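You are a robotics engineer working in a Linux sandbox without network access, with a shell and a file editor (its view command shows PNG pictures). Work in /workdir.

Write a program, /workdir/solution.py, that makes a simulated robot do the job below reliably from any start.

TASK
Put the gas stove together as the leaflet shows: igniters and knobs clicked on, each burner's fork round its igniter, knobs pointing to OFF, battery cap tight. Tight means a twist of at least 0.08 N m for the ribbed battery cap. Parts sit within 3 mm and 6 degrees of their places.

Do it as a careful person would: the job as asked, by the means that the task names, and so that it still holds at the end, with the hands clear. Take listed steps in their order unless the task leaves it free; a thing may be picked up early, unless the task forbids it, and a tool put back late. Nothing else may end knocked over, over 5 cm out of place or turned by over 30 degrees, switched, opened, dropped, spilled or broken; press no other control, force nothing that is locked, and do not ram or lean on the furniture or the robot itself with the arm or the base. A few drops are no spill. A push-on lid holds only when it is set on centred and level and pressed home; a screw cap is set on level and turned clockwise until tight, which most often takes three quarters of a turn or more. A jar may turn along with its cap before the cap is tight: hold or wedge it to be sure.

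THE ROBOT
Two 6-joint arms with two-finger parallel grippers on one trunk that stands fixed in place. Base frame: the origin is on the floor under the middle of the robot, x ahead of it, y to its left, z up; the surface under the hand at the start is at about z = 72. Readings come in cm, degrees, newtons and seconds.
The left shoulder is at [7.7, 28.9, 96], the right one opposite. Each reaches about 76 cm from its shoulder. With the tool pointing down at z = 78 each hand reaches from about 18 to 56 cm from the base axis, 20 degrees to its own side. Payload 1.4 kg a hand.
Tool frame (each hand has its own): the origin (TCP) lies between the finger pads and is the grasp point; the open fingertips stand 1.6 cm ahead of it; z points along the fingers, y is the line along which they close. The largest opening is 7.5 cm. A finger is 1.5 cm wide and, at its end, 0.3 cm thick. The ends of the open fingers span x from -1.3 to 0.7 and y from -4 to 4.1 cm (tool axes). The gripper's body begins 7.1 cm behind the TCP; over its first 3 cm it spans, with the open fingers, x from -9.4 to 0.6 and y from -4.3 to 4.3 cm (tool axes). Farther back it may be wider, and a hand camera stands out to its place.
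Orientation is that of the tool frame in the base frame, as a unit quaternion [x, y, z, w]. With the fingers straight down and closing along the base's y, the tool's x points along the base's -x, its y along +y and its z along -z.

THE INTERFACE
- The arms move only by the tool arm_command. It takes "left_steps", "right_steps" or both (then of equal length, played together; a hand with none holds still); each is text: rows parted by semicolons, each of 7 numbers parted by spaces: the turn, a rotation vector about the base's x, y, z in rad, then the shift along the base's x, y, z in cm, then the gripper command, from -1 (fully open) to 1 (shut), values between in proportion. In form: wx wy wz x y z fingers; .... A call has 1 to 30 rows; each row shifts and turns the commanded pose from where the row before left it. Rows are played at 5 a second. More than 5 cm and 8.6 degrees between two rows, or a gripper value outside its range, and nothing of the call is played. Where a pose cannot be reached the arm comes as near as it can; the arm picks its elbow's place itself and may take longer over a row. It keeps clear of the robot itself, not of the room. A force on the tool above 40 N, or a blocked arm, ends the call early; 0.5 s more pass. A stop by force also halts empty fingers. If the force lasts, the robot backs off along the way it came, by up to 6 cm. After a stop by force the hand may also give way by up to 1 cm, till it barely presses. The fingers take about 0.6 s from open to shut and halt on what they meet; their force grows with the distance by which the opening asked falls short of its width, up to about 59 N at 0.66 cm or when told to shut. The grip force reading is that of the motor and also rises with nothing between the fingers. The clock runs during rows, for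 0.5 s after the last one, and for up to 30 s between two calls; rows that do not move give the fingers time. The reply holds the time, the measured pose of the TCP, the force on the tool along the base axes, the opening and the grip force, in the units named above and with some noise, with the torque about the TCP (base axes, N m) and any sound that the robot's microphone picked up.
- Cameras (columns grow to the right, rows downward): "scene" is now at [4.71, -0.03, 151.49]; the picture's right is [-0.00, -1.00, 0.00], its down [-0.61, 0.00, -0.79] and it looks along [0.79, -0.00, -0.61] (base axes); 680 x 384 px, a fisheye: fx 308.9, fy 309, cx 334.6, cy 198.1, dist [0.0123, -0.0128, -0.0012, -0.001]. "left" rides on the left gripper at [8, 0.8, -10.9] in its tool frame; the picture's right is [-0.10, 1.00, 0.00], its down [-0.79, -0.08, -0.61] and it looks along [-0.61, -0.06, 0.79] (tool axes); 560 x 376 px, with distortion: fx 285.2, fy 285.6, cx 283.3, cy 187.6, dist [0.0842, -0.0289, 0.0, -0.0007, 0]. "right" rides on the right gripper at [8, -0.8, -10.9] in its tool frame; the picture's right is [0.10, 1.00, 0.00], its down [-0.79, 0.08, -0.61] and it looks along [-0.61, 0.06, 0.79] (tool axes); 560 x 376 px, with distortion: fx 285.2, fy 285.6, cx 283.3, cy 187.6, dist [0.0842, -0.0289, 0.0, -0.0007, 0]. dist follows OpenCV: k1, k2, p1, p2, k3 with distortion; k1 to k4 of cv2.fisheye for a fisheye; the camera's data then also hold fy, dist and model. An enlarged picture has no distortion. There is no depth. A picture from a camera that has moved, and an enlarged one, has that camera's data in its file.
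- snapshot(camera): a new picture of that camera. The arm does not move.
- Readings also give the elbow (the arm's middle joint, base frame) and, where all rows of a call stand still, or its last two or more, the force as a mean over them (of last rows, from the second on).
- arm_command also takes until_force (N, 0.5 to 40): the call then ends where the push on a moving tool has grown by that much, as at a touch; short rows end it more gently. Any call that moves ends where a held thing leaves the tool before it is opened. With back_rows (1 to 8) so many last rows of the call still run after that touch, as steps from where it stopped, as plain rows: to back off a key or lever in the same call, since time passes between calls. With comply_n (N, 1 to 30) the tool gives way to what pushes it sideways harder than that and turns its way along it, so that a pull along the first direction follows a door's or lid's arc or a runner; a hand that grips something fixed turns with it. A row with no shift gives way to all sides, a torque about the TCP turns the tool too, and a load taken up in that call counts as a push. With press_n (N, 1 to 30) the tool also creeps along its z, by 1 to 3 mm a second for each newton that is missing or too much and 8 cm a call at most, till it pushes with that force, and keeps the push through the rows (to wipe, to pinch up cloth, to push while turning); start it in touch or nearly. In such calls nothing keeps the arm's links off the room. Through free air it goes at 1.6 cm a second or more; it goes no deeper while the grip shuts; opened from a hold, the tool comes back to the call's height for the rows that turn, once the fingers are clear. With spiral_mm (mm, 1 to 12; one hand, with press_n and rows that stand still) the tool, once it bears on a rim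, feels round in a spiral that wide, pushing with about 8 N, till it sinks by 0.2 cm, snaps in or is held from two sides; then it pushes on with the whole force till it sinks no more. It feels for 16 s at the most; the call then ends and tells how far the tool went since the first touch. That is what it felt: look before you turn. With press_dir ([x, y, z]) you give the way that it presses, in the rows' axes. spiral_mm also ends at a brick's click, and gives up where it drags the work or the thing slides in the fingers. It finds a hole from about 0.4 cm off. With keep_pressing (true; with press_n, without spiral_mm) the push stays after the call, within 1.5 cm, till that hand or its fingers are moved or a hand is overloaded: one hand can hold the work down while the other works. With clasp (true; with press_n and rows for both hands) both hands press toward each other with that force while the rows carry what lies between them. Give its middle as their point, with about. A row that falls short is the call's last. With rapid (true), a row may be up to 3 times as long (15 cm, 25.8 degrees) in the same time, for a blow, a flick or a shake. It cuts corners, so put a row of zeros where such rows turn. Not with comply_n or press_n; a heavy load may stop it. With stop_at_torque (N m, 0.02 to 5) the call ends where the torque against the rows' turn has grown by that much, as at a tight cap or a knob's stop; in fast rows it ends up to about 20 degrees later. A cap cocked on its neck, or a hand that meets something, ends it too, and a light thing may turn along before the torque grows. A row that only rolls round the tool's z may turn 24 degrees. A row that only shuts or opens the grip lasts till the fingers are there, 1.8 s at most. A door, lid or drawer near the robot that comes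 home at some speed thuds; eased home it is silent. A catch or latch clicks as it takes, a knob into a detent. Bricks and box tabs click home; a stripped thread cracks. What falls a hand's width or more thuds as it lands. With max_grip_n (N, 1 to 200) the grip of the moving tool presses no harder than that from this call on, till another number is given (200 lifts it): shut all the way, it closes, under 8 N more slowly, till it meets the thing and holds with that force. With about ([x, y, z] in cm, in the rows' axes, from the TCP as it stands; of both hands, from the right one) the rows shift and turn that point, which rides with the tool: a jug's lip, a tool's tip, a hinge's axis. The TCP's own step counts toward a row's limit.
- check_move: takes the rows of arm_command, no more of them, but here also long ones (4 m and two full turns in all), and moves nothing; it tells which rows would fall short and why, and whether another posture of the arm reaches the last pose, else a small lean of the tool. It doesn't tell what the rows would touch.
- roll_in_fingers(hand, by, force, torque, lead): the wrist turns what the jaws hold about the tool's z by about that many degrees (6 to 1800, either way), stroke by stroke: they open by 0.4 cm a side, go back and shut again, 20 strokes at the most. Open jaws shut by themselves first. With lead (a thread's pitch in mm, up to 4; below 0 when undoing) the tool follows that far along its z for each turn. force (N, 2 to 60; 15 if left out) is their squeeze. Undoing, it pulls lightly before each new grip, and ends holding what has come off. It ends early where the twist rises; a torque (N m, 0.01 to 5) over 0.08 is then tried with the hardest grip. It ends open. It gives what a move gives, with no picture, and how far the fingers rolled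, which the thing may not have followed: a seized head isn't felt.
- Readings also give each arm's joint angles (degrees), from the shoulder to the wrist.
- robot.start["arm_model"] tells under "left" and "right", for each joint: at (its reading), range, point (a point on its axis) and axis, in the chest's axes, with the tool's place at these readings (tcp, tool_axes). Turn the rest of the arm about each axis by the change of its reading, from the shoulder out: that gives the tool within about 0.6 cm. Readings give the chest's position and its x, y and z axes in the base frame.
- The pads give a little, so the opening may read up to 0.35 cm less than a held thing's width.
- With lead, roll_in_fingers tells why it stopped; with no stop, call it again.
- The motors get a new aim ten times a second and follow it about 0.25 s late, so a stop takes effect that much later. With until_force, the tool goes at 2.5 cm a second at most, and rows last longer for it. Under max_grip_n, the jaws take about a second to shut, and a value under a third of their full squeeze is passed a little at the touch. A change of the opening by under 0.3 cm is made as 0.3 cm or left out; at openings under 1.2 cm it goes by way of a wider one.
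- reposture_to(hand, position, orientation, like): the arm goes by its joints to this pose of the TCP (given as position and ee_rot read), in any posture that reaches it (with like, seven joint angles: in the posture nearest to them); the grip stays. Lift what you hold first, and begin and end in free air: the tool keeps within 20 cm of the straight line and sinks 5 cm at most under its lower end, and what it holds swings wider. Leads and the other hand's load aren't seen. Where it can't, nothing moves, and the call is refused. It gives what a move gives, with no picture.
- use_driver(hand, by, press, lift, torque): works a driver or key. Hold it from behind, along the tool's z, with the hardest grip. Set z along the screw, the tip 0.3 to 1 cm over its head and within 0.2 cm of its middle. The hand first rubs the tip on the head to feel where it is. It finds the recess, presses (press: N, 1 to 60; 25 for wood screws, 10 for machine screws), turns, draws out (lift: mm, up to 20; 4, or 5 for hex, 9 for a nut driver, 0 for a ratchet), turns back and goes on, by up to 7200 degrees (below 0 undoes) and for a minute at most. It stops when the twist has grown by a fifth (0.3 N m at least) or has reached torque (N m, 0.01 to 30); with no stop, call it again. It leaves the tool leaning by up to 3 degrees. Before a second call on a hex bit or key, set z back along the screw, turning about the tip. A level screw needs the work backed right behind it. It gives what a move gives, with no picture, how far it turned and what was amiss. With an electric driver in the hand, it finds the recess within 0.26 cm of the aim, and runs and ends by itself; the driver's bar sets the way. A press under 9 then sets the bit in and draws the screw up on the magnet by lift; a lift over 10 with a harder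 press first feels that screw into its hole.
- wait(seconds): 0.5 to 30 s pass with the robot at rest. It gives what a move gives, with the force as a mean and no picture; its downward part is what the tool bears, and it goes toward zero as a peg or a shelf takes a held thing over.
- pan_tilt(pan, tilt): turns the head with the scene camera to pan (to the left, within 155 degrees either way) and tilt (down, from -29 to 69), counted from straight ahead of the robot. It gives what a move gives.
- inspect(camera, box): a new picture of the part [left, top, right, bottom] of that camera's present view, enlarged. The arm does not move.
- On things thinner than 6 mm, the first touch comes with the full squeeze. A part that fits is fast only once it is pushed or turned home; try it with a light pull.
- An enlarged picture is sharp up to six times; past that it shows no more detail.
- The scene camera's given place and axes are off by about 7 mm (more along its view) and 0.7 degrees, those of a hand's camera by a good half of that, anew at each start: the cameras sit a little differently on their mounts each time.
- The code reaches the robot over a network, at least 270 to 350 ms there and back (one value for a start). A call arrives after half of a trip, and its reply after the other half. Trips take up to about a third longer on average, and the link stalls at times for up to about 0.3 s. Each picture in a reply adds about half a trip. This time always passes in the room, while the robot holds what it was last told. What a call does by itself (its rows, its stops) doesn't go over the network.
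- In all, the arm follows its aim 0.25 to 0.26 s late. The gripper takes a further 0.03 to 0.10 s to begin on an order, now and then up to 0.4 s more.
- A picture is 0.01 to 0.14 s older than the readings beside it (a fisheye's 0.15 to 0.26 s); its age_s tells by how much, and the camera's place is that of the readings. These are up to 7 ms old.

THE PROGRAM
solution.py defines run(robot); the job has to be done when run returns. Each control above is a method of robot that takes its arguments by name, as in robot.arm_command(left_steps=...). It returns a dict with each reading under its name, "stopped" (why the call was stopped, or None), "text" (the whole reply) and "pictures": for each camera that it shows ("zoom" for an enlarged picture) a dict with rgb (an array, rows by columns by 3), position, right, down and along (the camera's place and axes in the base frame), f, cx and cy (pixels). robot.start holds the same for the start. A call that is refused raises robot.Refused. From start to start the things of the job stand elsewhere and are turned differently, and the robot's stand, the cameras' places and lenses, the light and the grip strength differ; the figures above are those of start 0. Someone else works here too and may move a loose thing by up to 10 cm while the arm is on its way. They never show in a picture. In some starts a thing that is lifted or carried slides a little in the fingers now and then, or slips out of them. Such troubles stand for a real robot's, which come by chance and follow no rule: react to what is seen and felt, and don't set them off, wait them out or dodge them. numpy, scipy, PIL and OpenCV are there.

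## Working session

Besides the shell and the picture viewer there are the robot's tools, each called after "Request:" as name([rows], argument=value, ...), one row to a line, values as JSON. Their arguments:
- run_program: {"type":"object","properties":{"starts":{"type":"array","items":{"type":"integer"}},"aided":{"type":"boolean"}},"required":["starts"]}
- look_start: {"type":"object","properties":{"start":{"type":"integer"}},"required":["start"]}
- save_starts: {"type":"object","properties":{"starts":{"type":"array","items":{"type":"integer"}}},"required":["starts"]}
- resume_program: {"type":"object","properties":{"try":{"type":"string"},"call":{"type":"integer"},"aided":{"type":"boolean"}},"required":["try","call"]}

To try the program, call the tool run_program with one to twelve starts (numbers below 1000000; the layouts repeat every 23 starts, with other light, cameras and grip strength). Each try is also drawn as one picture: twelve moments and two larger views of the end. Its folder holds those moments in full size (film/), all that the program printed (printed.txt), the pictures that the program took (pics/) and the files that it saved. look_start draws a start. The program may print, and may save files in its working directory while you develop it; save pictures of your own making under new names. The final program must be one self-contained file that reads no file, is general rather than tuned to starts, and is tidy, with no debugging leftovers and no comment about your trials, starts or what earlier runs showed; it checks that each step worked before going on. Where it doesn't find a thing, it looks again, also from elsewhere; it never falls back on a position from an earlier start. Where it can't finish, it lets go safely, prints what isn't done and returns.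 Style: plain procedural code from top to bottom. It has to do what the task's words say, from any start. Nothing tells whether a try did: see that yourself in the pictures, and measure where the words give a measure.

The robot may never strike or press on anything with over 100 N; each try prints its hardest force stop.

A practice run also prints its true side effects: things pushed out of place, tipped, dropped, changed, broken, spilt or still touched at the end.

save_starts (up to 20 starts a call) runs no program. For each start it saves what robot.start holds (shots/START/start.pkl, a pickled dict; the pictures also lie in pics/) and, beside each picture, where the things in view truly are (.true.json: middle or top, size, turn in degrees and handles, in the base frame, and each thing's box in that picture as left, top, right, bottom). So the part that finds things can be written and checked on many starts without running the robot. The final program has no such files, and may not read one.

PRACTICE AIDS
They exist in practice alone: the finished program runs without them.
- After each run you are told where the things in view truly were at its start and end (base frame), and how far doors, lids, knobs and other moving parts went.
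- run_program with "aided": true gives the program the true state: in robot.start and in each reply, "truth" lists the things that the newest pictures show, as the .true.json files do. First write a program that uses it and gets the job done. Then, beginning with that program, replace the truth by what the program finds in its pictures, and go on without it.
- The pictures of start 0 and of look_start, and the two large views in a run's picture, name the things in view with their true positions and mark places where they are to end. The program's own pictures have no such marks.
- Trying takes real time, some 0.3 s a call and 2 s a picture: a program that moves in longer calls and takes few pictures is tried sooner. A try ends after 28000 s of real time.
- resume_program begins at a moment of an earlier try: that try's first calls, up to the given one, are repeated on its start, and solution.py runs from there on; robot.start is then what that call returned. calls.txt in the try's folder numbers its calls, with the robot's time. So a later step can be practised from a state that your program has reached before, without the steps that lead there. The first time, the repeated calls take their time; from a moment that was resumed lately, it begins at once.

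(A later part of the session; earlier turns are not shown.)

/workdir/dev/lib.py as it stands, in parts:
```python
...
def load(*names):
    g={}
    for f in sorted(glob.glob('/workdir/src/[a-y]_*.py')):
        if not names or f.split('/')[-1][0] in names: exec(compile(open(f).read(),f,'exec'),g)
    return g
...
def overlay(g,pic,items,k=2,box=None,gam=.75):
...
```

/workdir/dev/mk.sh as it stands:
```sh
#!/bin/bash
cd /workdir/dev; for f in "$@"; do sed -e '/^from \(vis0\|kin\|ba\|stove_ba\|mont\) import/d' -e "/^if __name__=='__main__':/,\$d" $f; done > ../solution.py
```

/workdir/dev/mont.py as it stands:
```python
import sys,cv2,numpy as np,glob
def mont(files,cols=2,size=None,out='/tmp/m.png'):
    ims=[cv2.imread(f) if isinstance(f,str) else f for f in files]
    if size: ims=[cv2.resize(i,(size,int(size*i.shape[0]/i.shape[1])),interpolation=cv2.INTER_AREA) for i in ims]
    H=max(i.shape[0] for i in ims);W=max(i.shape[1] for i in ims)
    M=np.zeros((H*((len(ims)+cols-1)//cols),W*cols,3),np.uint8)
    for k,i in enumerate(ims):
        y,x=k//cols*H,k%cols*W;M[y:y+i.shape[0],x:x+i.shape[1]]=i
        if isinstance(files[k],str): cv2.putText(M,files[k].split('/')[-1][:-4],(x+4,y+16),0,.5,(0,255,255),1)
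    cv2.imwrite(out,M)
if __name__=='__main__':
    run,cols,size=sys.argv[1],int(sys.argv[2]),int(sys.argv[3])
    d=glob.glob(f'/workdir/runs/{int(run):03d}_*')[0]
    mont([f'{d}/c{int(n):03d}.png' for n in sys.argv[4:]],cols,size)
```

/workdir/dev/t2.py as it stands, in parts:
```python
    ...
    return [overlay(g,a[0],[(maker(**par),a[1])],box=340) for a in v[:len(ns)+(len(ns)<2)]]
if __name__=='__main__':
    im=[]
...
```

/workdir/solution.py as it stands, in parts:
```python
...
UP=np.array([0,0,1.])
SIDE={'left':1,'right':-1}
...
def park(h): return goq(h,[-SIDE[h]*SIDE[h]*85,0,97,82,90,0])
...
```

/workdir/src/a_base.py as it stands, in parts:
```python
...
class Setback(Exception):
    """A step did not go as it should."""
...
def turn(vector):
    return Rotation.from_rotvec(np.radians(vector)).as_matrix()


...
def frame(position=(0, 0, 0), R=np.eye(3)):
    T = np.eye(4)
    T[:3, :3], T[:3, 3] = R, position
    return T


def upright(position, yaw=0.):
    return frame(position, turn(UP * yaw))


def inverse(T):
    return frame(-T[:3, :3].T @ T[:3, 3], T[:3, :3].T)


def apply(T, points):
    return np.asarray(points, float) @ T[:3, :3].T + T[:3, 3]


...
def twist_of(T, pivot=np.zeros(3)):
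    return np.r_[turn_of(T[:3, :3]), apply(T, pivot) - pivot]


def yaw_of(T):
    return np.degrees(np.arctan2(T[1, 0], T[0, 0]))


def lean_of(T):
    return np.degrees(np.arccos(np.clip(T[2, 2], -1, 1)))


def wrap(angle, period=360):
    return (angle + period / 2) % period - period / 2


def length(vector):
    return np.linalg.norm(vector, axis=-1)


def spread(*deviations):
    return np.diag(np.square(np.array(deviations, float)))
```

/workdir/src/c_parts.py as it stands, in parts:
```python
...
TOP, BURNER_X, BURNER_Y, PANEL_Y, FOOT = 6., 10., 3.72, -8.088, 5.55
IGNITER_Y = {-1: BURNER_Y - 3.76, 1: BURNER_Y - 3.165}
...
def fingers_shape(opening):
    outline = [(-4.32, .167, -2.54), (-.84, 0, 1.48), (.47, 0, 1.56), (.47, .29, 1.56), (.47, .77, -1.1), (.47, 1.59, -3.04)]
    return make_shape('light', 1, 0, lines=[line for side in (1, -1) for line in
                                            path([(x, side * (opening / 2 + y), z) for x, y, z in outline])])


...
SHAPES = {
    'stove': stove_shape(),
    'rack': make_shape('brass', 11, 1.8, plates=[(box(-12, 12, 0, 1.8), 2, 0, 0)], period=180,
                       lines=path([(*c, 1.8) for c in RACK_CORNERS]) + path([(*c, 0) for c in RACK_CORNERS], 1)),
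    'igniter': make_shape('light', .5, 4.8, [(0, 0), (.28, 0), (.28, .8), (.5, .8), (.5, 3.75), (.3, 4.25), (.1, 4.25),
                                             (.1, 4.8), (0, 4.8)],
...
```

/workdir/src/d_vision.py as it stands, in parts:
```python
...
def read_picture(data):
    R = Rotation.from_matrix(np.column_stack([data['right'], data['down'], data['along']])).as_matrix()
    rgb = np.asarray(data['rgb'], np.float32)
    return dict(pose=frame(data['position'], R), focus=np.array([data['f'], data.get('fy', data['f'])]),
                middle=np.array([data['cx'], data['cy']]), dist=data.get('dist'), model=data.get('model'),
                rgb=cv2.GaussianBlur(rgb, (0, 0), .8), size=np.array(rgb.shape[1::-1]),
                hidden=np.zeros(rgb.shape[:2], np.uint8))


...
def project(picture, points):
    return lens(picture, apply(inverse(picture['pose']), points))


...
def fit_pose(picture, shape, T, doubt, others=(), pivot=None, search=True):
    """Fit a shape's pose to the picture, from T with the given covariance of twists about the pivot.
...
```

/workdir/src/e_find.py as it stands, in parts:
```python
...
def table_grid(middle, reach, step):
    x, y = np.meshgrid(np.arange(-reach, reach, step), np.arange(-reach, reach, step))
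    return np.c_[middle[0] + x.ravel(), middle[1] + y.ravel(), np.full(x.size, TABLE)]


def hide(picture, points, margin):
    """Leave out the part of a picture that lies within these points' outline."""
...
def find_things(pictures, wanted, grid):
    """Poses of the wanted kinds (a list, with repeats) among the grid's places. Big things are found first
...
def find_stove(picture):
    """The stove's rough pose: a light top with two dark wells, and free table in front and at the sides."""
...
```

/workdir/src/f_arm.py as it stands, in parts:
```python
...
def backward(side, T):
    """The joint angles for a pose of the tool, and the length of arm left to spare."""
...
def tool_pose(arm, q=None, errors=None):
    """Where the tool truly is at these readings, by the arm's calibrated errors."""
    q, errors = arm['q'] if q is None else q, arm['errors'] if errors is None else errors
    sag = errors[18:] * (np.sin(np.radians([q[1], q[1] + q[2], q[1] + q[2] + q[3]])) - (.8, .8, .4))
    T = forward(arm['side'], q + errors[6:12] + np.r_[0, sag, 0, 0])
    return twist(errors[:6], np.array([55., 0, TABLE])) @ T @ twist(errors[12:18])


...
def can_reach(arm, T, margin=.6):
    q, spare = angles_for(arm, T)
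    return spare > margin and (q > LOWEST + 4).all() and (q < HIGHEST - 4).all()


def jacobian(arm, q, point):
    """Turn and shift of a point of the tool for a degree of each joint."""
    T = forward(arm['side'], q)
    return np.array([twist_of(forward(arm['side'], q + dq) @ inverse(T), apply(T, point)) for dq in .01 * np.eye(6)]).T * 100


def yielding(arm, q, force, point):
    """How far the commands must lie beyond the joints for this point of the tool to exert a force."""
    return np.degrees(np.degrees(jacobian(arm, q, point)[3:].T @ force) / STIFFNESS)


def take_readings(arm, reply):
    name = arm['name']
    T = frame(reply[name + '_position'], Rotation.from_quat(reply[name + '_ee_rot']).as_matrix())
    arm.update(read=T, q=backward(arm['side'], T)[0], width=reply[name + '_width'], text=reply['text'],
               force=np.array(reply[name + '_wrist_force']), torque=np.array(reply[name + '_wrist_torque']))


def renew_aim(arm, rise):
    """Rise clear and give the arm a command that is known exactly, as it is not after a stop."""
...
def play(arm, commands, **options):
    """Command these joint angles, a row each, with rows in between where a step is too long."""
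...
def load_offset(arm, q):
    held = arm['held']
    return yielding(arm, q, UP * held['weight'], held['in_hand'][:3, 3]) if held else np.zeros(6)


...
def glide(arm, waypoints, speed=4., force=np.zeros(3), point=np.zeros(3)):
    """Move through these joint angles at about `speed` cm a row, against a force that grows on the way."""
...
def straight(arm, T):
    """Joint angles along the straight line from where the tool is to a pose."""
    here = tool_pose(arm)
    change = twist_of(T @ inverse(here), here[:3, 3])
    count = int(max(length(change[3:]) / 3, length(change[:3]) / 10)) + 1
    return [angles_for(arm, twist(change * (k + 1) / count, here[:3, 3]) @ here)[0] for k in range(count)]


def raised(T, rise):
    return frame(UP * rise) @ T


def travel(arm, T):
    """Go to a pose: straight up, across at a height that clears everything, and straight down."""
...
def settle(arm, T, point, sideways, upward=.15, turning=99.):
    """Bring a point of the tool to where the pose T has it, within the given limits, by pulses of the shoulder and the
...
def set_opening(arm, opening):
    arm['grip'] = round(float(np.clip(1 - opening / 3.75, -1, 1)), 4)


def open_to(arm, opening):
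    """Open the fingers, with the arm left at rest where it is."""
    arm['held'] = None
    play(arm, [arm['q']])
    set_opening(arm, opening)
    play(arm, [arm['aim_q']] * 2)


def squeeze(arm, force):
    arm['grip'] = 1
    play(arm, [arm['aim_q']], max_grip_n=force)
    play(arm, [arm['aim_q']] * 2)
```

```bash
cd /workdir; cat > src/g_see.py <<'E'
# ---------------------------------------------------------------- looking

def new_arm(robot, name):
    """An arm's state. Its camera's true place on the gripper is found from the fingers in the first picture."""
    doubt = spread(.8, .8, 1, 1.2, 1.2, 1.2, .5, .6, .6, 2, 1, 2, .3, .3, .3, .05, .05, .05, .7, .7, .7)
    arm = dict(name=name, side=SIDE[name], robot=robot, grip=-1, held=None, errors=np.zeros(len(doubt)), doubt=doubt,
               pulse=PULSE_START.copy())
    take_readings(arm, robot.start)
    picture = read_picture(robot.start['pictures'][name])
    picture['pose'] = arm['given_mount'] = inverse(arm['read']) @ picture['pose']
    T, share, _ = fit_pose(picture, fingers_shape(arm['width']), np.eye(4), spread(.4, .4, .4, .3, .3, .3))
    note('fingers', name, share, twist_of(T))  # dev
    arm['mount'] = inverse(T) @ picture['pose']
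    arm['lens'] = {key: picture[key] for key in ('focus', 'middle', 'dist', 'model', 'size')}
    return arm


def box_around(view, points, margin):
    """The box of a camera's view that holds these points."""
    pixels = project(view, points)
    size = min((pixels.max(0) - pixels.min(0)).max() + 2 * margin, view['size'].min())
    corner = np.clip((pixels.max(0) + pixels.min(0) - size) / 2, 0, view['size'] - size)
    return [int(value) for value in (*corner, *(corner + size))]


def hand_picture(arm, points=None, margin=25):
    """A picture from the hand, enlarged round the points if there are any, with the fingers left out."""
    if points is None:
        data = arm['robot'].snapshot(camera=arm['name'])['pictures'][arm['name']]
    else:
        box = box_around(dict(arm['lens'], pose=tool_pose(arm) @ arm['mount']), points, margin)
        data = arm['robot'].inspect(camera=arm['name'], box=box)['pictures']['zoom']
    picture = read_picture(data)
    arm['q'] = backward(arm['side'], picture['pose'] @ inverse(arm['given_mount']))[0]
    picture['pose'] = tool_pose(arm) @ arm['mount']
    for piece in FINGER_PIECES:
        for side in (1, -1):
            corners = np.array([(x, side * (arm['width'] / 2 + y), z) for x, z, *span in piece for y in span])
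            hide(picture, apply(tool_pose(arm), corners), int(1 + picture['focus'][0] / 190))
    return picture


def tool_rotation(yaw, tilt):
    """The tool pointing down and, by the tilt, forward along the yaw, with the fingers side by side."""
    return turn(UP * yaw) @ turn((0, 180 - tilt, 0))


def heading(arm, point):
    return np.degrees(np.arctan2(point[1] - 30 * arm['side'], point[0] - 6))


def calibrate(job, arm):
    """Find the arm's errors from how the stove looks to its camera from several poses."""
    side, views = arm['side'], 0
    for x, y, z, tilt, swing in ((14, -16, 19, 15, 0), (12, -6, 16, 35, 0), (3, -12, 15, 25, -15), (18, -13, 14, 5, -25),
                                 (8, -18, 13, 40, 20), (12, -2, 13, 35, 0)):
        point = apply(job['stove'], (-side * x, y, z))
        poses = [frame(point, tool_rotation(heading(arm, point) + side * swing, more)) for more in range(tilt, 56, 5)]
        poses = [T for T in poses if can_reach(arm, T)]
        if not poses:
            continue
        travel(arm, poses[0])
        picture, pivot = hand_picture(arm), tool_pose(arm)[:3, 3]
        H = np.array([twist_of(tool_pose(arm, errors=arm['errors'] + change) @ inverse(tool_pose(arm)), pivot)
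                      for change in -.01 * np.eye(len(arm['errors']))]).T * 100
        doubt = H @ arm['doubt'] @ H.T + spread(.12, .12, .15, .08, .08, .05)
        T, share, information = fit_pose(picture, SHAPES['stove'], job['stove'], doubt, standing(job), pivot)
        note('calibrate', share, twist_of(T @ inverse(job['stove']), pivot))  # dev
        keep('calibrate', picture, [('stove', T)])  # dev
        if share > .6:
            gain = arm['doubt'] @ H.T @ np.linalg.inv(doubt)
            arm['errors'] = arm['errors'] + gain @ twist_of(T @ inverse(job['stove']), pivot)
            arm['doubt'] = arm['doubt'] - gain @ (doubt - np.linalg.inv(np.linalg.inv(doubt) + information)) @ gain.T
            views += 1
    note('errors', arm['errors'])  # dev
    return views


def standing(job):
    """The shapes and poses of the parts that are already on the stove."""
    return [(SHAPES[kind], job['stove'] @ seat) for kind, seat in job['seated']]


def scene_pictures(job, offsets, size=190):
    """Enlarged pictures from the head, round places beside the stove, their pose corrected by how the stove looks."""
    robot, stove = job['robot'], job['stove']
    robot.pan_tilt(pan=float(np.degrees(np.arctan2(stove[1, 3], stove[0, 3]))), tilt=52)
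    wide = read_picture(robot.snapshot(camera='scene')['pictures']['scene'])
    pictures = []
    for offset in [(0, -5), *offsets]:
        box = box_around(wide, apply(stove, [(*offset, 1)]), size / 2)
        pictures.append(read_picture(robot.inspect(camera='scene', box=box)['pictures']['zoom']))
    T, share, _ = fit_pose(pictures[0], SHAPES['stove'], stove, spread(.8, .8, 3, 1.5, 1.5, 1), standing(job))
    note('scene', share, twist_of(T @ inverse(stove), stove[:3, 3]))  # dev
    if share < .5:
        raise Setback('the stove is not clearly seen')
    if not job['things']:
        job['stove'] = upright((*T[:2, 3], TABLE), yaw_of(T))
    for picture in pictures:
        picture['pose'] = job['stove'] @ inverse(T) @ picture['pose']
    return pictures


def survey(job):
    robot, views = job['robot'], []
    for pan in (0, 45, -45):
        robot.pan_tilt(pan=pan, tilt=52)
        views.append(find_stove(read_picture(robot.snapshot(camera='scene')['pictures']['scene'])))
        if views[-1][0] > .85:
            break
    job['stove'] = max(views, key=lambda view: view[0])[1]
    pictures = scene_pictures(job, [(-38, -5), (38, -5)])
    job['things'] = find_things(pictures, ON_TABLE, table_grid(job['stove'][:3, 3], 70, .45))
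    for picture in pictures: keep('survey', picture, [(t['kind'], t['pose']) for t in job['things']])  # dev
    for rack in [thing['pose'] for thing in job['things'] if thing['kind'] == 'rack']:
        job['things'] += [dict(kind=kind, pose=rack @ frame((x, 0, z))) for kind, x, z in IN_RACK]


E
python - <<'E'
s=open('/workdir/src/c_parts.py').read()
if 'ON_TABLE' not in s:
    s=s.rstrip('\n')+'''
ON_TABLE = ['rack', 'battery cap', *2 * ['drip ring', 'bezel', 'knob', 'pan support'],
            *[size + part for size in ('large ', 'small ') for part in ('burner head', 'flame ring', 'burner cap')]]
IN_RACK = [('mixer tube', -10, .6), ('igniter', -5, 1), ('battery', 0, .6), ('igniter', 5, 1), ('mixer tube', 10, .6)]
# Convex pieces of a finger: x, z, and how far its inner and outer faces lie from the jaw's plane.
FINGER_PIECES = [[(-.86, 1.5, 0, .32), (.48, 1.58, 0, .32), (.48, -1.1, 0, .8), (-4.4, -2.5, .1, 1.3), (.48, -3, 0, 1.65)],
                 [(-4.4, -2.5, .1, 1.3), (.48, -3, 0, 1.65), (-9.9, -4, 0, 2), (-9.9, -8, 0, 2.5), (.6, -8, 0, 2.6)]]


'''
    open('/workdir/src/c_parts.py','w').write(s)
E
cat > dev/harness.py <<'E'
import pickle, base64, time, sys
DEV = dict(n=0, log=[], level=LEVEL, t0=time.time(), shots=0)
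def note(*items, level=1):
    text = ' '.join(np.array2string(np.round(a, 2), separator=',', max_line_width=999, suppress_small=True).replace(' ', '') if isinstance(a, np.ndarray)
                    else '%.2f' % a if isinstance(a, (float, np.floating)) else str(a) for a in items)
    with open('notes.txt', 'a') as f: f.write('%d|%d %s\n' % (level, DEV['n'], text))
    if level <= DEV['level']: print(DEV['n'], text)
def keep(tag, picture, items):
    DEV['shots'] += 1
    with open('k%04d_%d.pkl' % (DEV['n'], DEV['shots']), 'wb') as f:
        pickle.dump(dict({k: v for k, v in picture.items() if k not in ('rgb', 'edges', 'colours', 'hidden')}, tag=tag, items=items, n=picture.get('n', DEV['n']),
                         hidden=cv2.imencode('.png', picture['hidden'])[1], image=cv2.imencode('.png', picture['raw'])[1]), f)
class Proxy:
    def __init__(self, robot): self.robot, self.start = robot, robot.start
    Refused = property(lambda self: self.robot.Refused)
    def __getattr__(self, name):
        def call(**k):
            r = getattr(self.robot, name)(**k); DEV['n'] += 1; DEV['last'] = r
            with open('calls.pkl', 'ab') as f: pickle.dump((DEV['n'], name, k, {a: b for a, b in r.items() if a != 'pictures'}), f)
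            for line in r['text'].split('\n'):
                if any(w in line.lower() for w in ('sound', 'click', 'thud', 'crack', 'hear')): note('HEARD', line[:150])
            return r
        return call
def checkpoint(job, label):
    state = dict(job, robot=None, arms={n: dict(a, robot=None) for n, a in job['arms'].items()}, n=DEV['n'])
    with open('state%04d.pkl' % DEV['n'], 'wb') as f: pickle.dump(state, f)
    note('== ', label, 't', round(time.time() - DEV['t0']), level=0)
def restore(robot):
    job = pickle.loads(base64.b64decode(RESUME)); job['robot'] = robot; DEV['n'] = job.pop('n')
    for a in job['arms'].values(): a['robot'] = robot
    return job
E
cat > dev/build.py <<'E'
"""build.py [--final] [--from RUN CALL] [--level N] [--tail file] [NAME=value ...]"""
import sys,glob,base64,os,re
a=sys.argv[1:];os.chdir('/workdir')
parts=[open(f).read().rstrip('\n')+'\n\n\n' for f in sorted(glob.glob('src/[a-z]_*.py'))]
text=''.join(parts).rstrip('\n')+'\n'
if '--final' in a:
    text=''.join(l for l in text.splitlines(True) if not l.rstrip().endswith('# dev'))
else:
    res=None
    if '--from' in a:
        i=a.index('--from');d=glob.glob('runs/%03d_*'%int(a[i+1])+(a[i+3] if len(a)>i+3 and a[i+3].startswith('start') else ''))[0];res=base64.b64encode(open(d+'/state%04d.pkl'%int(a[i+2]),'rb').read())
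    lv=int(a[a.index('--level')+1]) if '--level' in a else 1
    text+='\n\nLEVEL=%d\nRESUME=%r\nUNTIL=99\n'%(lv,res)+''.join(x+'\n' for x in a if re.match(r'^[A-Z_]+=',x))+open('dev/harness.py').read()
    if '--tail' in a: text+='\n'+open('dev/'+a[a.index('--tail')+1]).read()
compile(text,'solution.py','exec');open('solution.py','w').write(text);print('built',len(text.splitlines()),'lines')
E
cat > dev/show.py <<'E'
"""show.py RUN[_startS] cols size  n[:mode] ...   mode: c crop round items, r raw, h hidden"""
from lib import *
g=load('a','b','c','d','e')
def rundir(run): return sorted(glob.glob('/workdir/runs/%03d_%s'%(int(run.split('_')[0]),run.split('_')[1] if '_' in run else '*')))[0]
def kept(f):
    p=pickle.load(open(f,'rb'));p['raw']=cv2.imdecode(p['image'],1);p['rgb']=cv2.GaussianBlur(p['raw'].astype('float32'),(0,0),.8);p['hidden']=cv2.imdecode(p['hidden'],0);return p
def draw(p,mode,size):
    items=[(g['SHAPES'][k],T) for k,T in p['items']];q=dict(p,rgb=p['raw'].astype('float32'))
    if 'h' in mode: q['rgb']=np.where(p['hidden'][...,None]>0,q['rgb']*.6+(90,0,0),q['rgb'])
    if 'c' in mode: return overlay(g,q,items[-1:],box=size)
    return overlay(g,q,[] if 'r' in mode else items,k=size/p['size'][0])
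if __name__=='__main__':
    d=rundir(sys.argv[1]);ims=[]
    for a in sys.argv[4:]:
        n,mode=(a+':').split(':')[:2]
        for f in sorted(glob.glob(d+'/k%04d_*.pkl'%int(n))) if n.isdigit() else [f for f in sorted(glob.glob(d+'/k*.pkl')) if n in pickle.load(open(f,'rb'))['tag']]:
            p=kept(f);im=draw(p,mode,int(sys.argv[3]));cv2.putText(im,f.split('/')[-1][1:5]+' '+p['tag'],(4,16),0,.5,(0,255,255),1);ims.append(im)
    mont(ims[:24],int(sys.argv[2]))
E
python - <<'E'
s=open('/workdir/src/d_vision.py').read()
s=s.replace("                hidden=np.zeros(rgb.shape[:2], np.uint8))","                raw=np.asarray(data['rgb'], np.uint8),  # dev\n                hidden=np.zeros(rgb.shape[:2], np.uint8))")
open('/workdir/src/d_vision.py','w').write(s)
E
cat > dev/r1.py <<'E'
def run(robot):
    robot = Proxy(robot)
    job = dict(robot=robot, arms={name: new_arm(robot, name) for name in SIDE}, things=[], seated=[])
    for arm in job['arms'].values():
        renew_aim(arm, 0.)
        park(arm)
    survey(job)
    note([(t['kind'], t['pose'][:2, 3].round(1).tolist()) for t in job['things']])
    for arm in job['arms'].values():
        calibrate(job, arm)
        park(arm)
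    checkpoint(job, 'calibrated')
E
python dev/build.py --tail r1.py
```

```text
built 920 lines
```

Request:
run_program(starts=[0])

```text
start 0: the program ran to its end; ended at 99 s after 39 calls; force stops 0; side effects: none; picture: runs/013_start0/film.png
truly, at the start (base frame, cm): cream gas stove middle [61.2, 4.7, 75.9], turned -85.0 degrees; brass mixer tube middle [36.6, 14.8, 74.6], turned -75.0 degrees; drip ring middle [41.0, 45.6, 72.9], turned -88.0 degrees; large burner head middle [58.4, 33.6, 73.4], turned -64.0 degrees; large flame ring middle [49.2, 33.0, 72.6], turned -89.0 degrees; large burner cap middle [37.1, 31.5, 72.7], turned -92.0 degrees; black pan support middle [62.6, 52.5, 74.4], turned -97.0 degrees; chrome knob bezel middle [34.8, 23.2, 72.4], turned -78.0 degrees; brass mixer tube middle [41.9, -4.5, 74.6], turned -75.0 degrees; drip ring middle [44.8, -42.6, 72.9], turned -107.0 degrees; small burner head middle [56.9, -28.3, 73.4], turned -82.0 degrees; small flame ring middle [46.8, -23.9, 72.6], turned -99.0 degrees; small burner cap middle [36.7, -22.2, 72.7], turned -84.0 degrees; black pan support middle [64.9, -43.3, 74.4], turned -92.0 degrees; chrome knob bezel middle [39.3, -14.3, 72.4], turned -102.0 degrees; green igniter battery middle [39.3, 5.1, 75.1], turned -75.0 degrees
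truly, at the end (base frame, cm): cream gas stove middle [61.2, 4.7, 75.9], turned -85.0 degrees; brass mixer tube middle [36.6, 14.8, 74.6], turned -75.0 degrees; drip ring middle [41.0, 45.6, 72.9], turned -88.0 degrees; large burner head middle [58.4, 33.6, 73.4], turned -64.0 degrees; large flame ring middle [49.2, 33.0, 72.6], turned -89.0 degrees; large burner cap middle [37.1, 31.5, 72.7], turned -92.0 degrees; black pan support middle [62.6, 52.5, 74.4], turned -97.0 degrees; chrome knob bezel middle [34.8, 23.2, 72.4], turned -78.0 degrees; brass mixer tube middle [41.9, -4.5, 74.6], turned -75.0 degrees; drip ring middle [44.8, -42.6, 72.9], turned -107.0 degrees; small burner head middle [56.9, -28.3, 73.4], turned -82.0 degrees; small flame ring middle [46.8, -23.9, 72.6], turned -99.0 degrees; small burner cap middle [36.7, -22.2, 72.7], turned -84.0 degrees; black pan support middle [64.9, -43.3, 74.4], turned -92.0 degrees; chrome knob bezel middle [39.3, -14.3, 72.4], turned -102.0 degrees; black stove knob middle [69.7, 36.3, 73.3], turned -119.0 degrees
0 fingers left 0.95 [-0.08,0.32,-0.02,-0.11,-0.07,0.45]
0 fingers right 0.96 [0.08,0.1,-0.19,-0.36,0.4,0.53]
13 scene 1.00 [0.01,-0.42,-0.03,-1.58,-0.33,0.85]
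13 [('pan support', [62.9, 52.7]), ('pan support', [65.3, -42.8]), ('drip ring', [45.3, -42.1]), ('drip ring', [41.4, 45.9]), ('rack', [39.9, 5.0]), ('large burner cap', [37.5, 31.8]), ('bezel', [39.8, -13.8]), ('bezel', [35.2, 23.5]), ('large flame ring', [49.5, 33.3]), ('small burner cap', [37.1, -21.8]), ('small flame ring', [47.2, -23.5]), ('large burner head', [59.4, 34.2]), ('small burner head', [57.9, -27.7]), ('battery cap', [77.7, -31.9]), ('knob', [70.1, 36.6]), ('knob', [68.3, -29.0]), ('mixer tube', [42.5, -4.6]), ('igniter', [41.2, 0.2]), ('battery', [39.9, 5.0]), ('igniter', [38.6, 9.9]), ('mixer tube', [37.3, 14.7])]
15 calibrate 0.96 [0.44,1.72,-0.37,-0.18,-0.15,-0.01]
17 calibrate 0.94 [0.11,-0.07,0.32,0.07,0.07,0.08]
19 calibrate 0.93 [-0.28,0.11,-0.51,-0.26,-0.35,0.03]
21 calibrate 0.64 [0.03,0.04,-0.15,0.01,-0.01,0.03]
23 calibrate 0.91 [0.16,0.13,-0.11,0.12,-0.11,-0.23]
25 calibrate 0.93 [-0.05,-0.06,0.02,0.06,0.07,0.07]
25 errors [0.1,-1.19,-0.05,0.46,0.3,0.44,-0.1,0.15,0.88,-1.3,-0.28,0.49,-0.04,-0.16,-0.03,0.03,0.01,-0.02,0.81,0.1,0.52]
28 calibrate 0.98 [2.73,-2.66,-1.07,-0.49,0.29,0.64]
30 calibrate 0.96 [0.15,-0.16,-0.46,0.1,-0.09,0.07]
32 calibrate 0.97 [0.34,0.28,0.24,-0.23,0.29,-0.08]
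34 calibrate 0.66 [-0.06,-0.07,0.05,0.07,0.04,0.06]
36 calibrate 0.95 [-0.31,-0.03,0.02,0.03,0.06,-0.11]
38 calibrate 0.97 [0.06,-0.05,-0.08,0.11,-0.11,0.06]
38 errors [-0.4,-0.68,0.4,1.99,0.51,-0.1,-0.04,0.21,0.71,3.11,0.24,-0.92,0.1,0.16,-0.03,0.03,0.,-0.01,0.48,-0.04,0.63]
39 ==  calibrated t 162
```

```bash
cd /workdir/dev; python show.py 13 3 466 15:h 17:h 19:h 21:h 23:h 25:h
```

```text
(no output)
```

View /tmp/m.png

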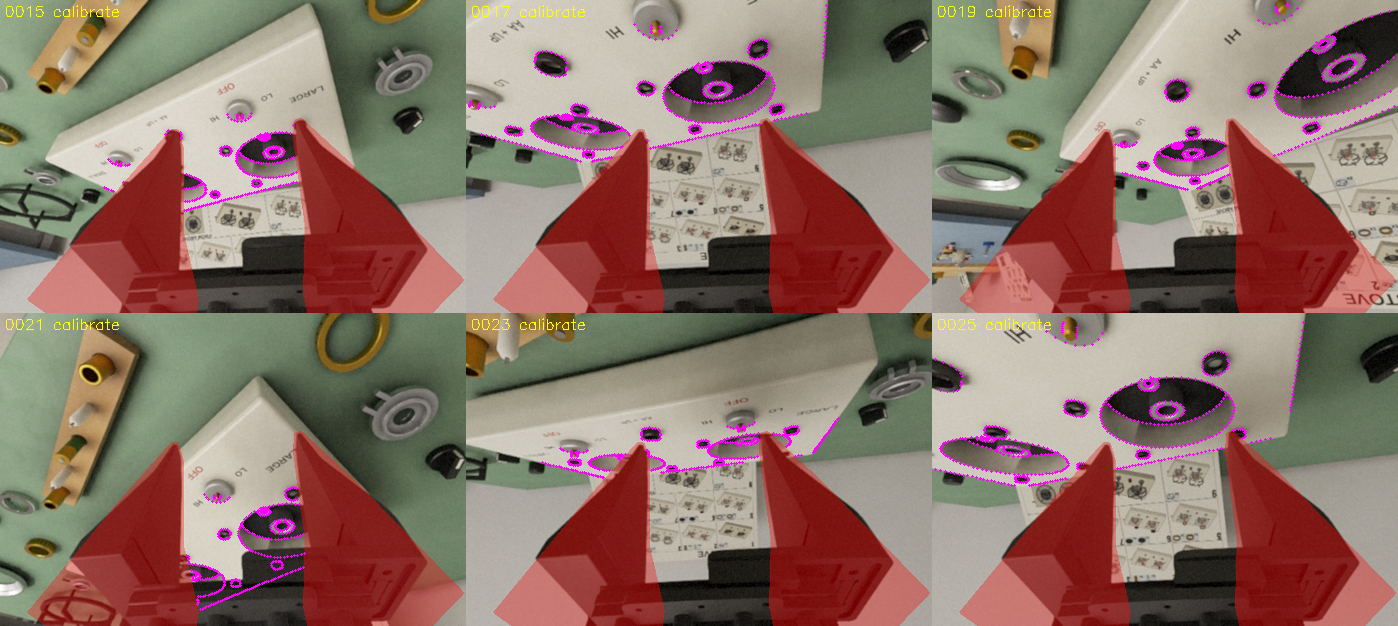

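```bash
cd /workdir; python - <<'E'
s=open('/workdir/src/c_parts.py').read()
a=s.index('# Convex pieces of a finger')
s=s[:a]+'''# Convex pieces of a finger: x, z, and how far its inner and outer faces lie from the jaw's plane.
FINGER_PIECES = [[(-.86, 1.5, 0, .32), (.48, 1.58, 0, .32), (.48, -1.1, 0, .8), (-4.4, -2.5, .1, 1.9), (.48, -3, 0, 1.65)],
                 [(-4.4, -2.5, .1, 1.9), (.48, -3, 0, 1.65), (-9.9, -4, 0, 2.9), (-9.9, -8, 0, 2.9), (.6, -8, 0, 2.6)],
                 [(x, z, -4, .6) for x in (-9.4, .6) for z in (-6.3, -9)]]


def handling(width, tip, mouth, hover, weight=.3, grip=25, push=0, aim=.07):
    """How a part is handled. tip: the fingertips' height over its bottom; mouth: how high over its seat it begins to
    engage; hover: how high it must be to clear what it goes over; push: the force for a click; aim: the miss allowed."""
    return dict(width=width, tip=tip, mouth=mouth, hover=hover, weight=weight, grip=grip, push=push, aim=aim)


HANDLING = {
    'igniter': handling(1., 1.7, .8, 3., .05, 45, 24, .05),
    'mixer tube': handling(1.8, 2.3, 1.95, 3.6, .15),
    'drip ring': handling(2.6, .05, .6, 4.8, .4, aim=.15),
    'large burner head': handling(5.79, 1.1, 2.1, 3.6, .8), 'small burner head': handling(4.59, 1.1, 2.1, 3.6, .5),
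    'large flame ring': handling(5.67, .3, .5, 2.4, .7), 'small flame ring': handling(4.47, .3, .5, 2.4, .5),
    'large burner cap': handling(5.85, .3, .5, 2., .7, aim=.1), 'small burner cap': handling(4.65, .3, .5, 2., .5, aim=.1),
    'bezel': handling(4.56, .08, .75, 2.7, .1),
    'battery': handling(1.4, 3.4, 4., 5.3, .25),
    'knob': handling(.9, 1.05, 1.2, 2.5, .15, 45, 24),
    'battery cap': handling(2.9, 1., .7, 2.6, .1, 45),
    'pan support': handling(.57, 3.4, .45, 3., 2.5, 55, aim=.1),
}


def seat_of(kind, side):
    """Where a part belongs in the stove's frame, on its left (side -1) or right (side 1)."""
    x = side * BURNER_X
    places = {'igniter': (x, IGNITER_Y[side], 3.77), 'tube': (x, BURNER_Y, 3.), 'drip ring': (x, BURNER_Y, 4.6),
              'head': (x, BURNER_Y, 4.96), 'flame ring': (x, BURNER_Y, 7.26), 'burner cap': (x, BURNER_Y, 8.06),
              'bezel': (x, PANEL_Y, TOP), 'knob': (x, PANEL_Y, 6.8), 'battery': (0, PANEL_Y, 2.7),
              'battery cap': (0, PANEL_Y, TOP), 'support': (x, BURNER_Y, TOP)}
    return next(frame(place) for name, place in places.items() if kind.endswith(name))


'''
open('/workdir/src/c_parts.py','w').write(s)
E
cat > src/h_plan.py <<'E'
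# ---------------------------------------------------------------- choosing grasps

PAD, NIB = np.array([-.1, 0, 1.05]), np.array([.47, 0, 1.56])


def opening_for(kind):
    return min(HANDLING[kind]['width'] + 2.2, 7.5)


def grasp(kind, yaw, tilt):
    """The tool's pose in a part's frame."""
    R, anchor = tool_rotation(yaw, tilt), np.zeros(3)
    if kind == 'drip ring':
        anchor = turn(UP * yaw) @ (0, 5.68, 0)
    if kind == 'pan support':
        anchor = turn(UP * yaw) @ (-3.4, 0, 0)
    return frame((*(anchor - R @ PAD)[:2], HANDLING[kind]['tip'] - (R @ NIB)[2]), R)


def obstacles(job, skip=None):
    """What the gripper must keep clear of, as boxes with round corners: pose, half sizes, radius, height."""
    stove = job['stove']
    found = [(stove, (20, 12.6), .4, TOP), (stove @ frame((22, 6.5, 0)), (1.2, 0), .5, 3.5)]
    found += [(stove @ frame((x, PANEL_Y, 0)), (0, 0), 1., TOP + 1.9) for x in (-BURNER_X, 0, BURNER_X)]
    placed = [(kind, stove @ seat) for kind, seat in job['seated']]
    for kind, T in placed + [(thing['kind'], thing['pose']) for thing in job['things'] if thing is not skip]:
        size = ((12, 2), 0) if kind == 'rack' else ((0, 0), SHAPES[kind]['radius'])
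        found.append((T, *size, SHAPES[kind]['height']))
    return found


def clearance(boxes, points):
    """For each point, its distance from the nearest box."""
    gaps = []
    for T, half, radius, height in boxes:
        local = apply(inverse(T), points)
        beside = length(np.maximum(np.abs(local[:, :2]) - half, 0)) - radius
        gaps.append(np.hypot(np.maximum(beside, 0), np.maximum(local[:, 2] - height, 0)))
    return np.min(gaps, 0)


def posture_cost(arm, T, opening, boxes, fingers=True):
    """How awkward a pose of the tool is: the wrist's swing, and nearness to things."""
    if not can_reach(arm, T):
        return np.inf
    camera = apply(T, [arm['mount'][:3, 3], arm['mount'][:3, 3] + (-1, 0, -2.5)])
    points = [(x, side * (opening / 2 + span[1]), z) for x, z, *span in FINGER_PIECES[0][0 if fingers else 2:] + FINGER_PIECES[1]
              for side in (1, -1)]
    gap = min(clearance(boxes, camera).min() - 1.9, camera[:, 2].min() - TABLE - 1.3, clearance(boxes, apply(T, points)).min())
    q = backward(arm['side'], T)[0]
    return abs(q[4] - 90) / 2 + abs(q[5]) / 12 + 25 * max(1 - gap, 0) ** 2 + 200 * (gap < .15)


def grasp_yaws(arm, thing):
    """The directions, in a thing's frame, from which it can be taken."""
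    radial = heading(arm, thing['pose'][:3, 3]) - yaw_of(thing['pose'])
    yaws = {'knob': (90, 270), 'pan support': (45, 135, 225, 315)}.get(thing['kind'], radial + np.arange(-60, 61, 10))
    return [yaw for yaw in yaws if abs(wrap(yaw - radial)) < 110
            and not (thing['kind'].endswith('head') and abs(wrap(yaw, 180)) < 40)]


def plan_move(job, thing, goal):
    """The arm, the grasp and the goal's pose that take a thing to its goal most easily, with their cost."""
    kind, best = thing['kind'], (np.inf, None, None, None)
    boxes, period = obstacles(job, thing), SHAPES[kind]['period']
    for arm in job['arms'].values():
        for tilt in range(0, 51, 5):
            if tilt >= best[0]:
                break
            picks = [(posture_cost(arm, thing['pose'] @ grasp(kind, yaw, tilt), opening_for(kind), boxes), yaw)
                     for yaw in grasp_yaws(arm, thing)]
            for cost, yaw in sorted(picks)[:None if period else 1]:
                G, radial = grasp(kind, yaw, tilt), heading(arm, goal[:3, 3]) - yaw_of(goal) - yaw
                for extra in np.arange(0, 360, period) if period else radial + np.arange(-40, 41, 10):
                    if cost + tilt < best[0]:
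                        end = goal @ upright((0, 0, 0), extra)
                        total = cost + tilt + posture_cost(arm, end @ G, HANDLING[kind]['width'] + 1, boxes, False)
                        best = min(best, (total, arm, G, end), key=lambda plan: plan[0])
    note('plan', kind, best[0], best[1] and best[1]['name'], best[1] and 180 - lean_of(best[2]))  # dev
    return best


E
cat > src/i_handle.py <<'E'
# ---------------------------------------------------------------- taking and putting

def corners_of(kind, T):
    r, h = SHAPES[kind]['radius'], SHAPES[kind]['height']
    return apply(T, [(x, y, z) for x, y in ((r, 0), (-r, 0), (0, r), (0, -r)) for z in (0, h)])


def look_at_thing(job, arm, thing, slack):
    """Measure where a loose thing stands. Gives the share of its edges that the hand's camera confirms."""
    kind = thing['kind']
    picture = hand_picture(arm, None if SHAPES[kind]['radius'] > 4 else corners_of(kind, thing['pose']), 18 + 25 * slack)
    rack = [(SHAPES['rack'], other['pose']) for other in job['things'] if other['kind'] == 'rack']
    T, share, _ = fit_pose(picture, SHAPES[kind], thing['pose'], spread(.4, .4, 3 + 6 * slack, slack, slack, .06 + slack / 10), rack)
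    note('thing', kind, share, twist_of(T @ inverse(thing['pose']), T[:3, 3]))  # dev
    keep('thing', picture, [(kind, T)])  # dev
    if share > .5:
        thing['pose'] = T
    return share


def look_at_held(arm, picture=None, slack=.15):
    """Measure how a part sits in the fingers."""
    held, tool = arm['held'], tool_pose(arm)
    picture = picture or hand_picture(arm, corners_of(held['kind'], tool @ held['in_hand']), 15)
    tool = tool_pose(arm)
    axes = np.kron(np.eye(2), tool[:3, :3])
    doubt = axes @ spread(6 * slack, 15 * slack, 6 * slack, slack, slack / 3, slack) @ axes.T
    T, share, _ = fit_pose(picture, SHAPES[held['kind']], tool @ held['in_hand'], doubt, pivot=apply(tool, PAD))
    note('held', share, twist_of(inverse(tool) @ T @ inverse(held['in_hand']), PAD))  # dev
    keep('held', picture, [(held['kind'], T)])  # dev
    if share > .5:
        held['in_hand'] = inverse(tool) @ T
    return share


def look_at_stove(job, arm):
    """The stove's pose as this hand's camera has it now."""
    picture, tool, held = hand_picture(arm), tool_pose(arm), arm['held']
    others = standing(job) + ([(SHAPES[held['kind']], tool @ held['in_hand'])] if held else [])
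    T, share, information = fit_pose(picture, SHAPES['stove'], job['stove'], spread(.4, .4, .7, .3, .3, .2), others, tool[:3, 3])
    note('stove', share, twist_of(T @ inverse(job['stove']), tool[:3, 3]), np.sqrt(np.diag(np.linalg.inv(information + np.eye(6)))) * 10)  # dev
    keep('stove', picture, [('stove', T)] + ([(held['kind'], tool @ held['in_hand'])] if held else []))  # dev
    return T


def take(job, arm, thing, G):
    kind, part = thing['kind'], HANDLING[thing['kind']]
    above = SHAPES[kind]['height'] - part['tip'] + 2.5
    set_opening(arm, opening_for(kind))
    travel(arm, raised(thing['pose'] @ G, above))
    if look_at_thing(job, arm, thing, .7) < .5:
        raise Setback(f'the {kind} is not where it was')
    glide(arm, straight(arm, raised(thing['pose'] @ G, .2)), 2)
    look_at_thing(job, arm, thing, .15)
    settle(arm, thing['pose'] @ G, PAD, .15, .1)
    squeeze(arm, part['grip'])
    in_hand = inverse(tool_pose(arm)) @ thing['pose']
    note('gripped', arm['width'], twist_of(in_hand @ G, PAD))  # dev
    in_hand[1, 3] -= apply(in_hand, apply(G, PAD))[1]
    if abs(arm['width'] - part['width'] + .15) > .45:
        raise Setback(f'the {kind} is not in the fingers')
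    arm['held'] = dict(kind=kind, in_hand=in_hand, weight=part['weight'], depth=G[2, 3])
    job['things'] = [other for other in job['things'] if other is not thing]
    glide(arm, straight(arm, raised(tool_pose(arm), 3)), 1.5)


def height_over(arm, goal):
    return (tool_pose(arm) @ arm['held']['in_hand'])[2, 3] - goal[2, 3]


def lower_by_shoulder(arm, drop, force=1.):
    """Lower the tool while friction holds all other joints still."""
    q, point = arm['q'], arm['held']['in_hand'][:3, 3]
    change = np.eye(6)[1] * (LAG[1] - drop / jacobian(arm, q, point)[5, 1])
    play(arm, [q + load_offset(arm, q) + (change + yielding(arm, q, -UP * force, point)) * share for share in (.6, .85, 1)])


def put(job, arm, seat):
    held, part = arm['held'], HANDLING[arm['held']['kind']]
    travel(arm, raised(job['stove'] @ seat, part['hover']) @ inverse(held['in_hand']))
    look_at_held(arm)
    goal = look_at_stove(job, arm) @ seat
    seated, point = goal @ inverse(held['in_hand']), held['in_hand'][:3, 3]
    glide(arm, straight(arm, raised(seated, part['mouth'] + .5)), 2)
    settle(arm, raised(seated, part['mouth']), point, part['aim'], 99, 1 if SHAPES[held['kind']]['period'] else 99)
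    report(arm, goal, 'aimed', True)  # dev
    lower_by_shoulder(arm, height_over(arm, goal) - max(part['mouth'] - .6, 0))
    report(arm, goal, 'entered', True)  # dev
    glide(arm, straight(arm, raised(seated, -.1)), .7, -UP * 2, point)
    report(arm, goal, 'lowered', True)  # dev
    if part['push']:
        q = arm['q']
        for force in np.arange(6, part['push'] + 1, 6):
            play(arm, [q + yielding(arm, q, -UP * (force + k), point) for k in (-4, -2, 0)])
            report(arm, goal, f'pushed {force}')  # dev
        play(arm, [arm['q']])
        report(arm, goal, 'eased', True)  # dev
    open_to(arm, part['width'] + 1.2)
    glide(arm, straight(arm, raised(tool_pose(arm), 3.5)), 2)
    picture = hand_picture(arm, corners_of(held['kind'], goal), 25)
    T, share, _ = fit_pose(picture, SHAPES[held['kind']], goal, spread(2, 2, 3, .1, .1, .4), standing(job) + [(SHAPES['stove'], job['stove'])])
    note('seated', share, twist_of(inverse(goal) @ T))  # dev
    keep('seated', picture, [(held['kind'], T)])  # dev
    job['seated'].append((held['kind'], seat))


E
cat >> dev/harness.py <<'E'
def report(arm, goal, tag, shot=False):
    T = tool_pose(arm) @ arm['held']['in_hand']; x = twist_of(T @ inverse(goal), goal[:3, 3]); R = turn(UP * -heading(arm, goal[:3, 3]))
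    note('  ', tag, 'off', R @ x[3:], 'turn', R @ x[:3], 'F', arm['force'].round(), 'w', arm['width'], level=1)
    if shot and globals().get('SHOTS'):
        picture = hand_picture(arm, corners_of(arm['held']['kind'], T), 30); keep(tag, picture, [('stove', goal @ inverse(DEV['seat'])), (arm['held']['kind'], tool_pose(arm) @ arm['held']['in_hand'])])
E
cat > src/z_run.py <<'E'
# ---------------------------------------------------------------- the job

def steps():
    """The leaflet's steps in order: the part, and the side of the stove that it goes on."""
    sized = lambda part: [('large ' + part, -1), ('small ' + part, 1)]
    both = lambda part: [(part, -1), (part, 1)]
    return (both('igniter') + both('mixer tube') + both('drip ring') + sized('burner head') + sized('flame ring')
            + sized('burner cap') + both('bezel') + [('battery', 0)] + both('knob') + [('battery cap', 0)] + both('pan support'))


def fit_part(job, kind, side):
    seat = seat_of(kind, side)
    goal = job['stove'] @ seat
    thing = min((thing for thing in job['things'] if thing['kind'] == kind), key=lambda thing: length(thing['pose'][:3, 3] - goal[:3, 3]))
    _, arm, G, end = plan_move(job, thing, goal)
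    for other in job['arms'].values():
        if other is not arm:
            park(other)
    DEV['seat'] = inverse(job['stove']) @ end  # dev
    take(job, arm, thing, G)
    put(job, arm, inverse(job['stove']) @ end)


def begin(robot):
    if RESUME: return restore(robot)  # dev
    job = dict(robot=robot, arms={name: new_arm(robot, name) for name in SIDE}, things=[], seated=[])
    for arm in job['arms'].values():
        renew_aim(arm, 0.)
        park(arm)
    survey(job)
    for arm in job['arms'].values():
        calibrate(job, arm)
        park(arm)
    return job


def run(robot):
    robot = Proxy(robot)  # dev
    job = begin(robot)
    for number, (kind, side) in enumerate(steps()):
        if number < job.get('step', 0) or number in globals().get('SKIP', ()): continue  # dev
        job['step'] = number; checkpoint(job, f'{number} {kind} {side}')  # dev
        if number >= UNTIL: return  # dev
        fit_part(job, kind, side)
E
python dev/build.py --from 13 39 --level 2 UNTIL=2 SHOTS=1
```

```text
built 1180 lines
```

Request:
resume_program(try="013_start0", call=39)

```text
start 0: the program crashed; ended at 208 s after 66 calls; force stops 0; side effects: gs igniter small is still touched; picture: runs/014_start0/film.png
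truly, at the start (base frame, cm): cream gas stove middle [61.2, 4.7, 75.9], turned -85.0 degrees; brass mixer tube middle [36.6, 14.8, 74.6], turned -75.0 degrees; drip ring middle [41.0, 45.6, 72.9], turned -88.0 degrees; large burner head middle [58.4, 33.6, 73.4], turned -64.0 degrees; large flame ring middle [49.2, 33.0, 72.6], turned -89.0 degrees; large burner cap middle [37.1, 31.5, 72.7], turned -92.0 degrees; black pan support middle [62.6, 52.5, 74.4], turned -97.0 degrees; chrome knob bezel middle [34.8, 23.2, 72.4], turned -78.0 degrees; brass mixer tube middle [41.9, -4.5, 74.6], turned -75.0 degrees; drip ring middle [44.8, -42.6, 72.9], turned -107.0 degrees; small burner head middle [56.9, -28.3, 73.4], turned -82.0 degrees; small flame ring middle [46.8, -23.9, 72.6], turned -99.0 degrees; small burner cap middle [36.7, -22.2, 72.7], turned -84.0 degrees; black pan support middle [64.9, -43.3, 74.4], turned -92.0 degrees; chrome knob bezel middle [39.3, -14.3, 72.4], turned -102.0 degrees; green igniter battery middle [39.3, 5.1, 75.1], turned -75.0 degrees
truly, at the end (base frame, cm): cream gas stove middle [61.2, 4.7, 75.9], turned -85.0 degrees; brass mixer tube middle [36.6, 14.8, 74.6], turned -75.0 degrees; drip ring middle [41.0, 45.6, 72.9], turned -88.0 degrees; large burner head middle [58.4, 33.6, 73.4], turned -64.0 degrees; large flame ring middle [49.2, 33.0, 72.6], turned -89.0 degrees; large burner cap middle [37.1, 31.5, 72.7], turned -92.0 degrees; black pan support middle [62.6, 52.5, 74.4], turned -97.0 degrees; chrome knob bezel middle [34.8, 23.2, 72.4], turned -78.0 degrees; brass mixer tube middle [41.8, -4.5, 74.6], turned -75.0 degrees; drip ring middle [44.8, -42.6, 72.9], turned -107.0 degrees; small burner cap middle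 [36.7, -22.2, 72.7], turned -84.0 degrees; black pan support middle [64.9, -43.3, 74.4], turned -92.0 degrees; chrome knob bezel middle [39.3, -14.3, 72.4], turned -102.0 degrees; white igniter middle [60.0, 15.7, 78.2], turned -63.0 degrees; black stove knob middle [69.7, 36.3, 73.3], turned -119.0 degrees; white igniter middle [62.5, -4.0, 78.5], turned -94.0 degrees
.33,0.22] F [-2.,1.,4.] w 0.92
65    lowered off [-0.88,-0.07,-0.14] turn [-0.19,1.6,0.02] F [-0.,0.,8.] w 0.92
67    pushed 6 off [-0.59,-0.07,0.21] turn [-0.24,0.9,0.1] F [-4.,2.,7.] w 0.92
68    pushed 12 off [-0.98,-0.05,-0.19] turn [-0.23,1.82,0.13] F [-0.,0.,12.] w 0.92
69    pushed 18 off [0.11,-0.06,1.43] turn [-0.26,-0.95,0.17] F [-1.,1.,21.] w 0.92
70    pushed 24 off [-3.14,0.,-2.49] turn [-0.25,6.89,0.12] F [-2.,0.,20.] w 0.92
71    eased off [-1.52,-0.01,-0.78] turn [-0.29,3.09,0.27] F [1.,-1.,7.] w 0.92
76 seated 0.47 [-0.89,0.67,0.08,0.06,0.09,-0.22]
76 ==  1 igniter 1 t 287
76 plan igniter 30.38 right 30.00
79 thing igniter 0.81 [-0.06,0.,-3.22,-0.42,0.32,0.13]
81 thing igniter 0.85 [0.13,0.13,0.22,-0.16,0.07,0.08]
81 settled 0 off 0.11 dz 0.07 turn [0.25,0.11,0.1]
83 gripped 0.92 [-0.33,0.07,-0.18,-0.02,0.07,-0.05]
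86 held 0.48 [-0.59,-2.72,0.33,0.,-0.03,0.18]
87 stove 0.97 [0.06,-0.16,0.,0.29,0.25,0.26] [0.24,0.5,0.33,0.07,0.07,0.07]
94 settled 6 off 0.04 dz 0.15 turn [-0.34,-0.06,-0.23]
94    aimed off [-0.01,-0.01,0.65] turn [0.33,-0.09,0.23] F [8.,4.,-1.] w 0.88
96    entered off [-0.1,0.01,0.18] turn [0.36,0.01,0.23] F [-0.,0.,3.] w 0.88
98    lowered off [-0.1,0.07,0.11] turn [0.21,0.05,0.32] F [-5.,-3.,3.] w 0.88
100    pushed 6 off [-0.13,0.11,0.01] turn [0.35,0.13,0.35] F [-1.,-0.,5.] w 0.88
101    pushed 12 off [-0.25,0.11,-0.32] turn [0.41,0.37,0.34] F [2.,1.,11.] w 0.88
102    pushed 18 off [-0.44,0.12,-0.65] turn [0.4,0.85,0.31] F [4.,1.,17.] w 0.88
103 STOP stopped in row 3 (right hand): the arm was blocked; the commanded pose is now the measured one
Traceback (most recent call last):
  File "solution.py", line 1137, in run
    fit_part(job, kind, side)
    ~~~~~~~~^^^^^^^^^^^^^^^^^
  File "solution.py", line 1114, in fit_part
    put(job, arm, inverse(job['stove']) @ end)
    ~~~^^^^^^^^^^^^^^^^^^^^^^^^^^^^^^^^^^^^^^^
  File "solution.py", line 1081, in put
    play(arm, [q + yielding(arm, q, -UP * (force + k), point) for k in (-4, -2, 0)])
    ~~~~^^^^^^^^^^^^^^^^^^^^^^^^^^^^^^^^^^^^^^^^^^^^^^^^^^^^^^^^^^^^^^^^^^^^^^^^^^^^
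  File "solution.py", line 683, in play
    raise Setback(reply['stopped'])
<run_path>.Setback: stopped in row 3 (right hand): the arm was blocked; the commanded pose is now the measured one
```

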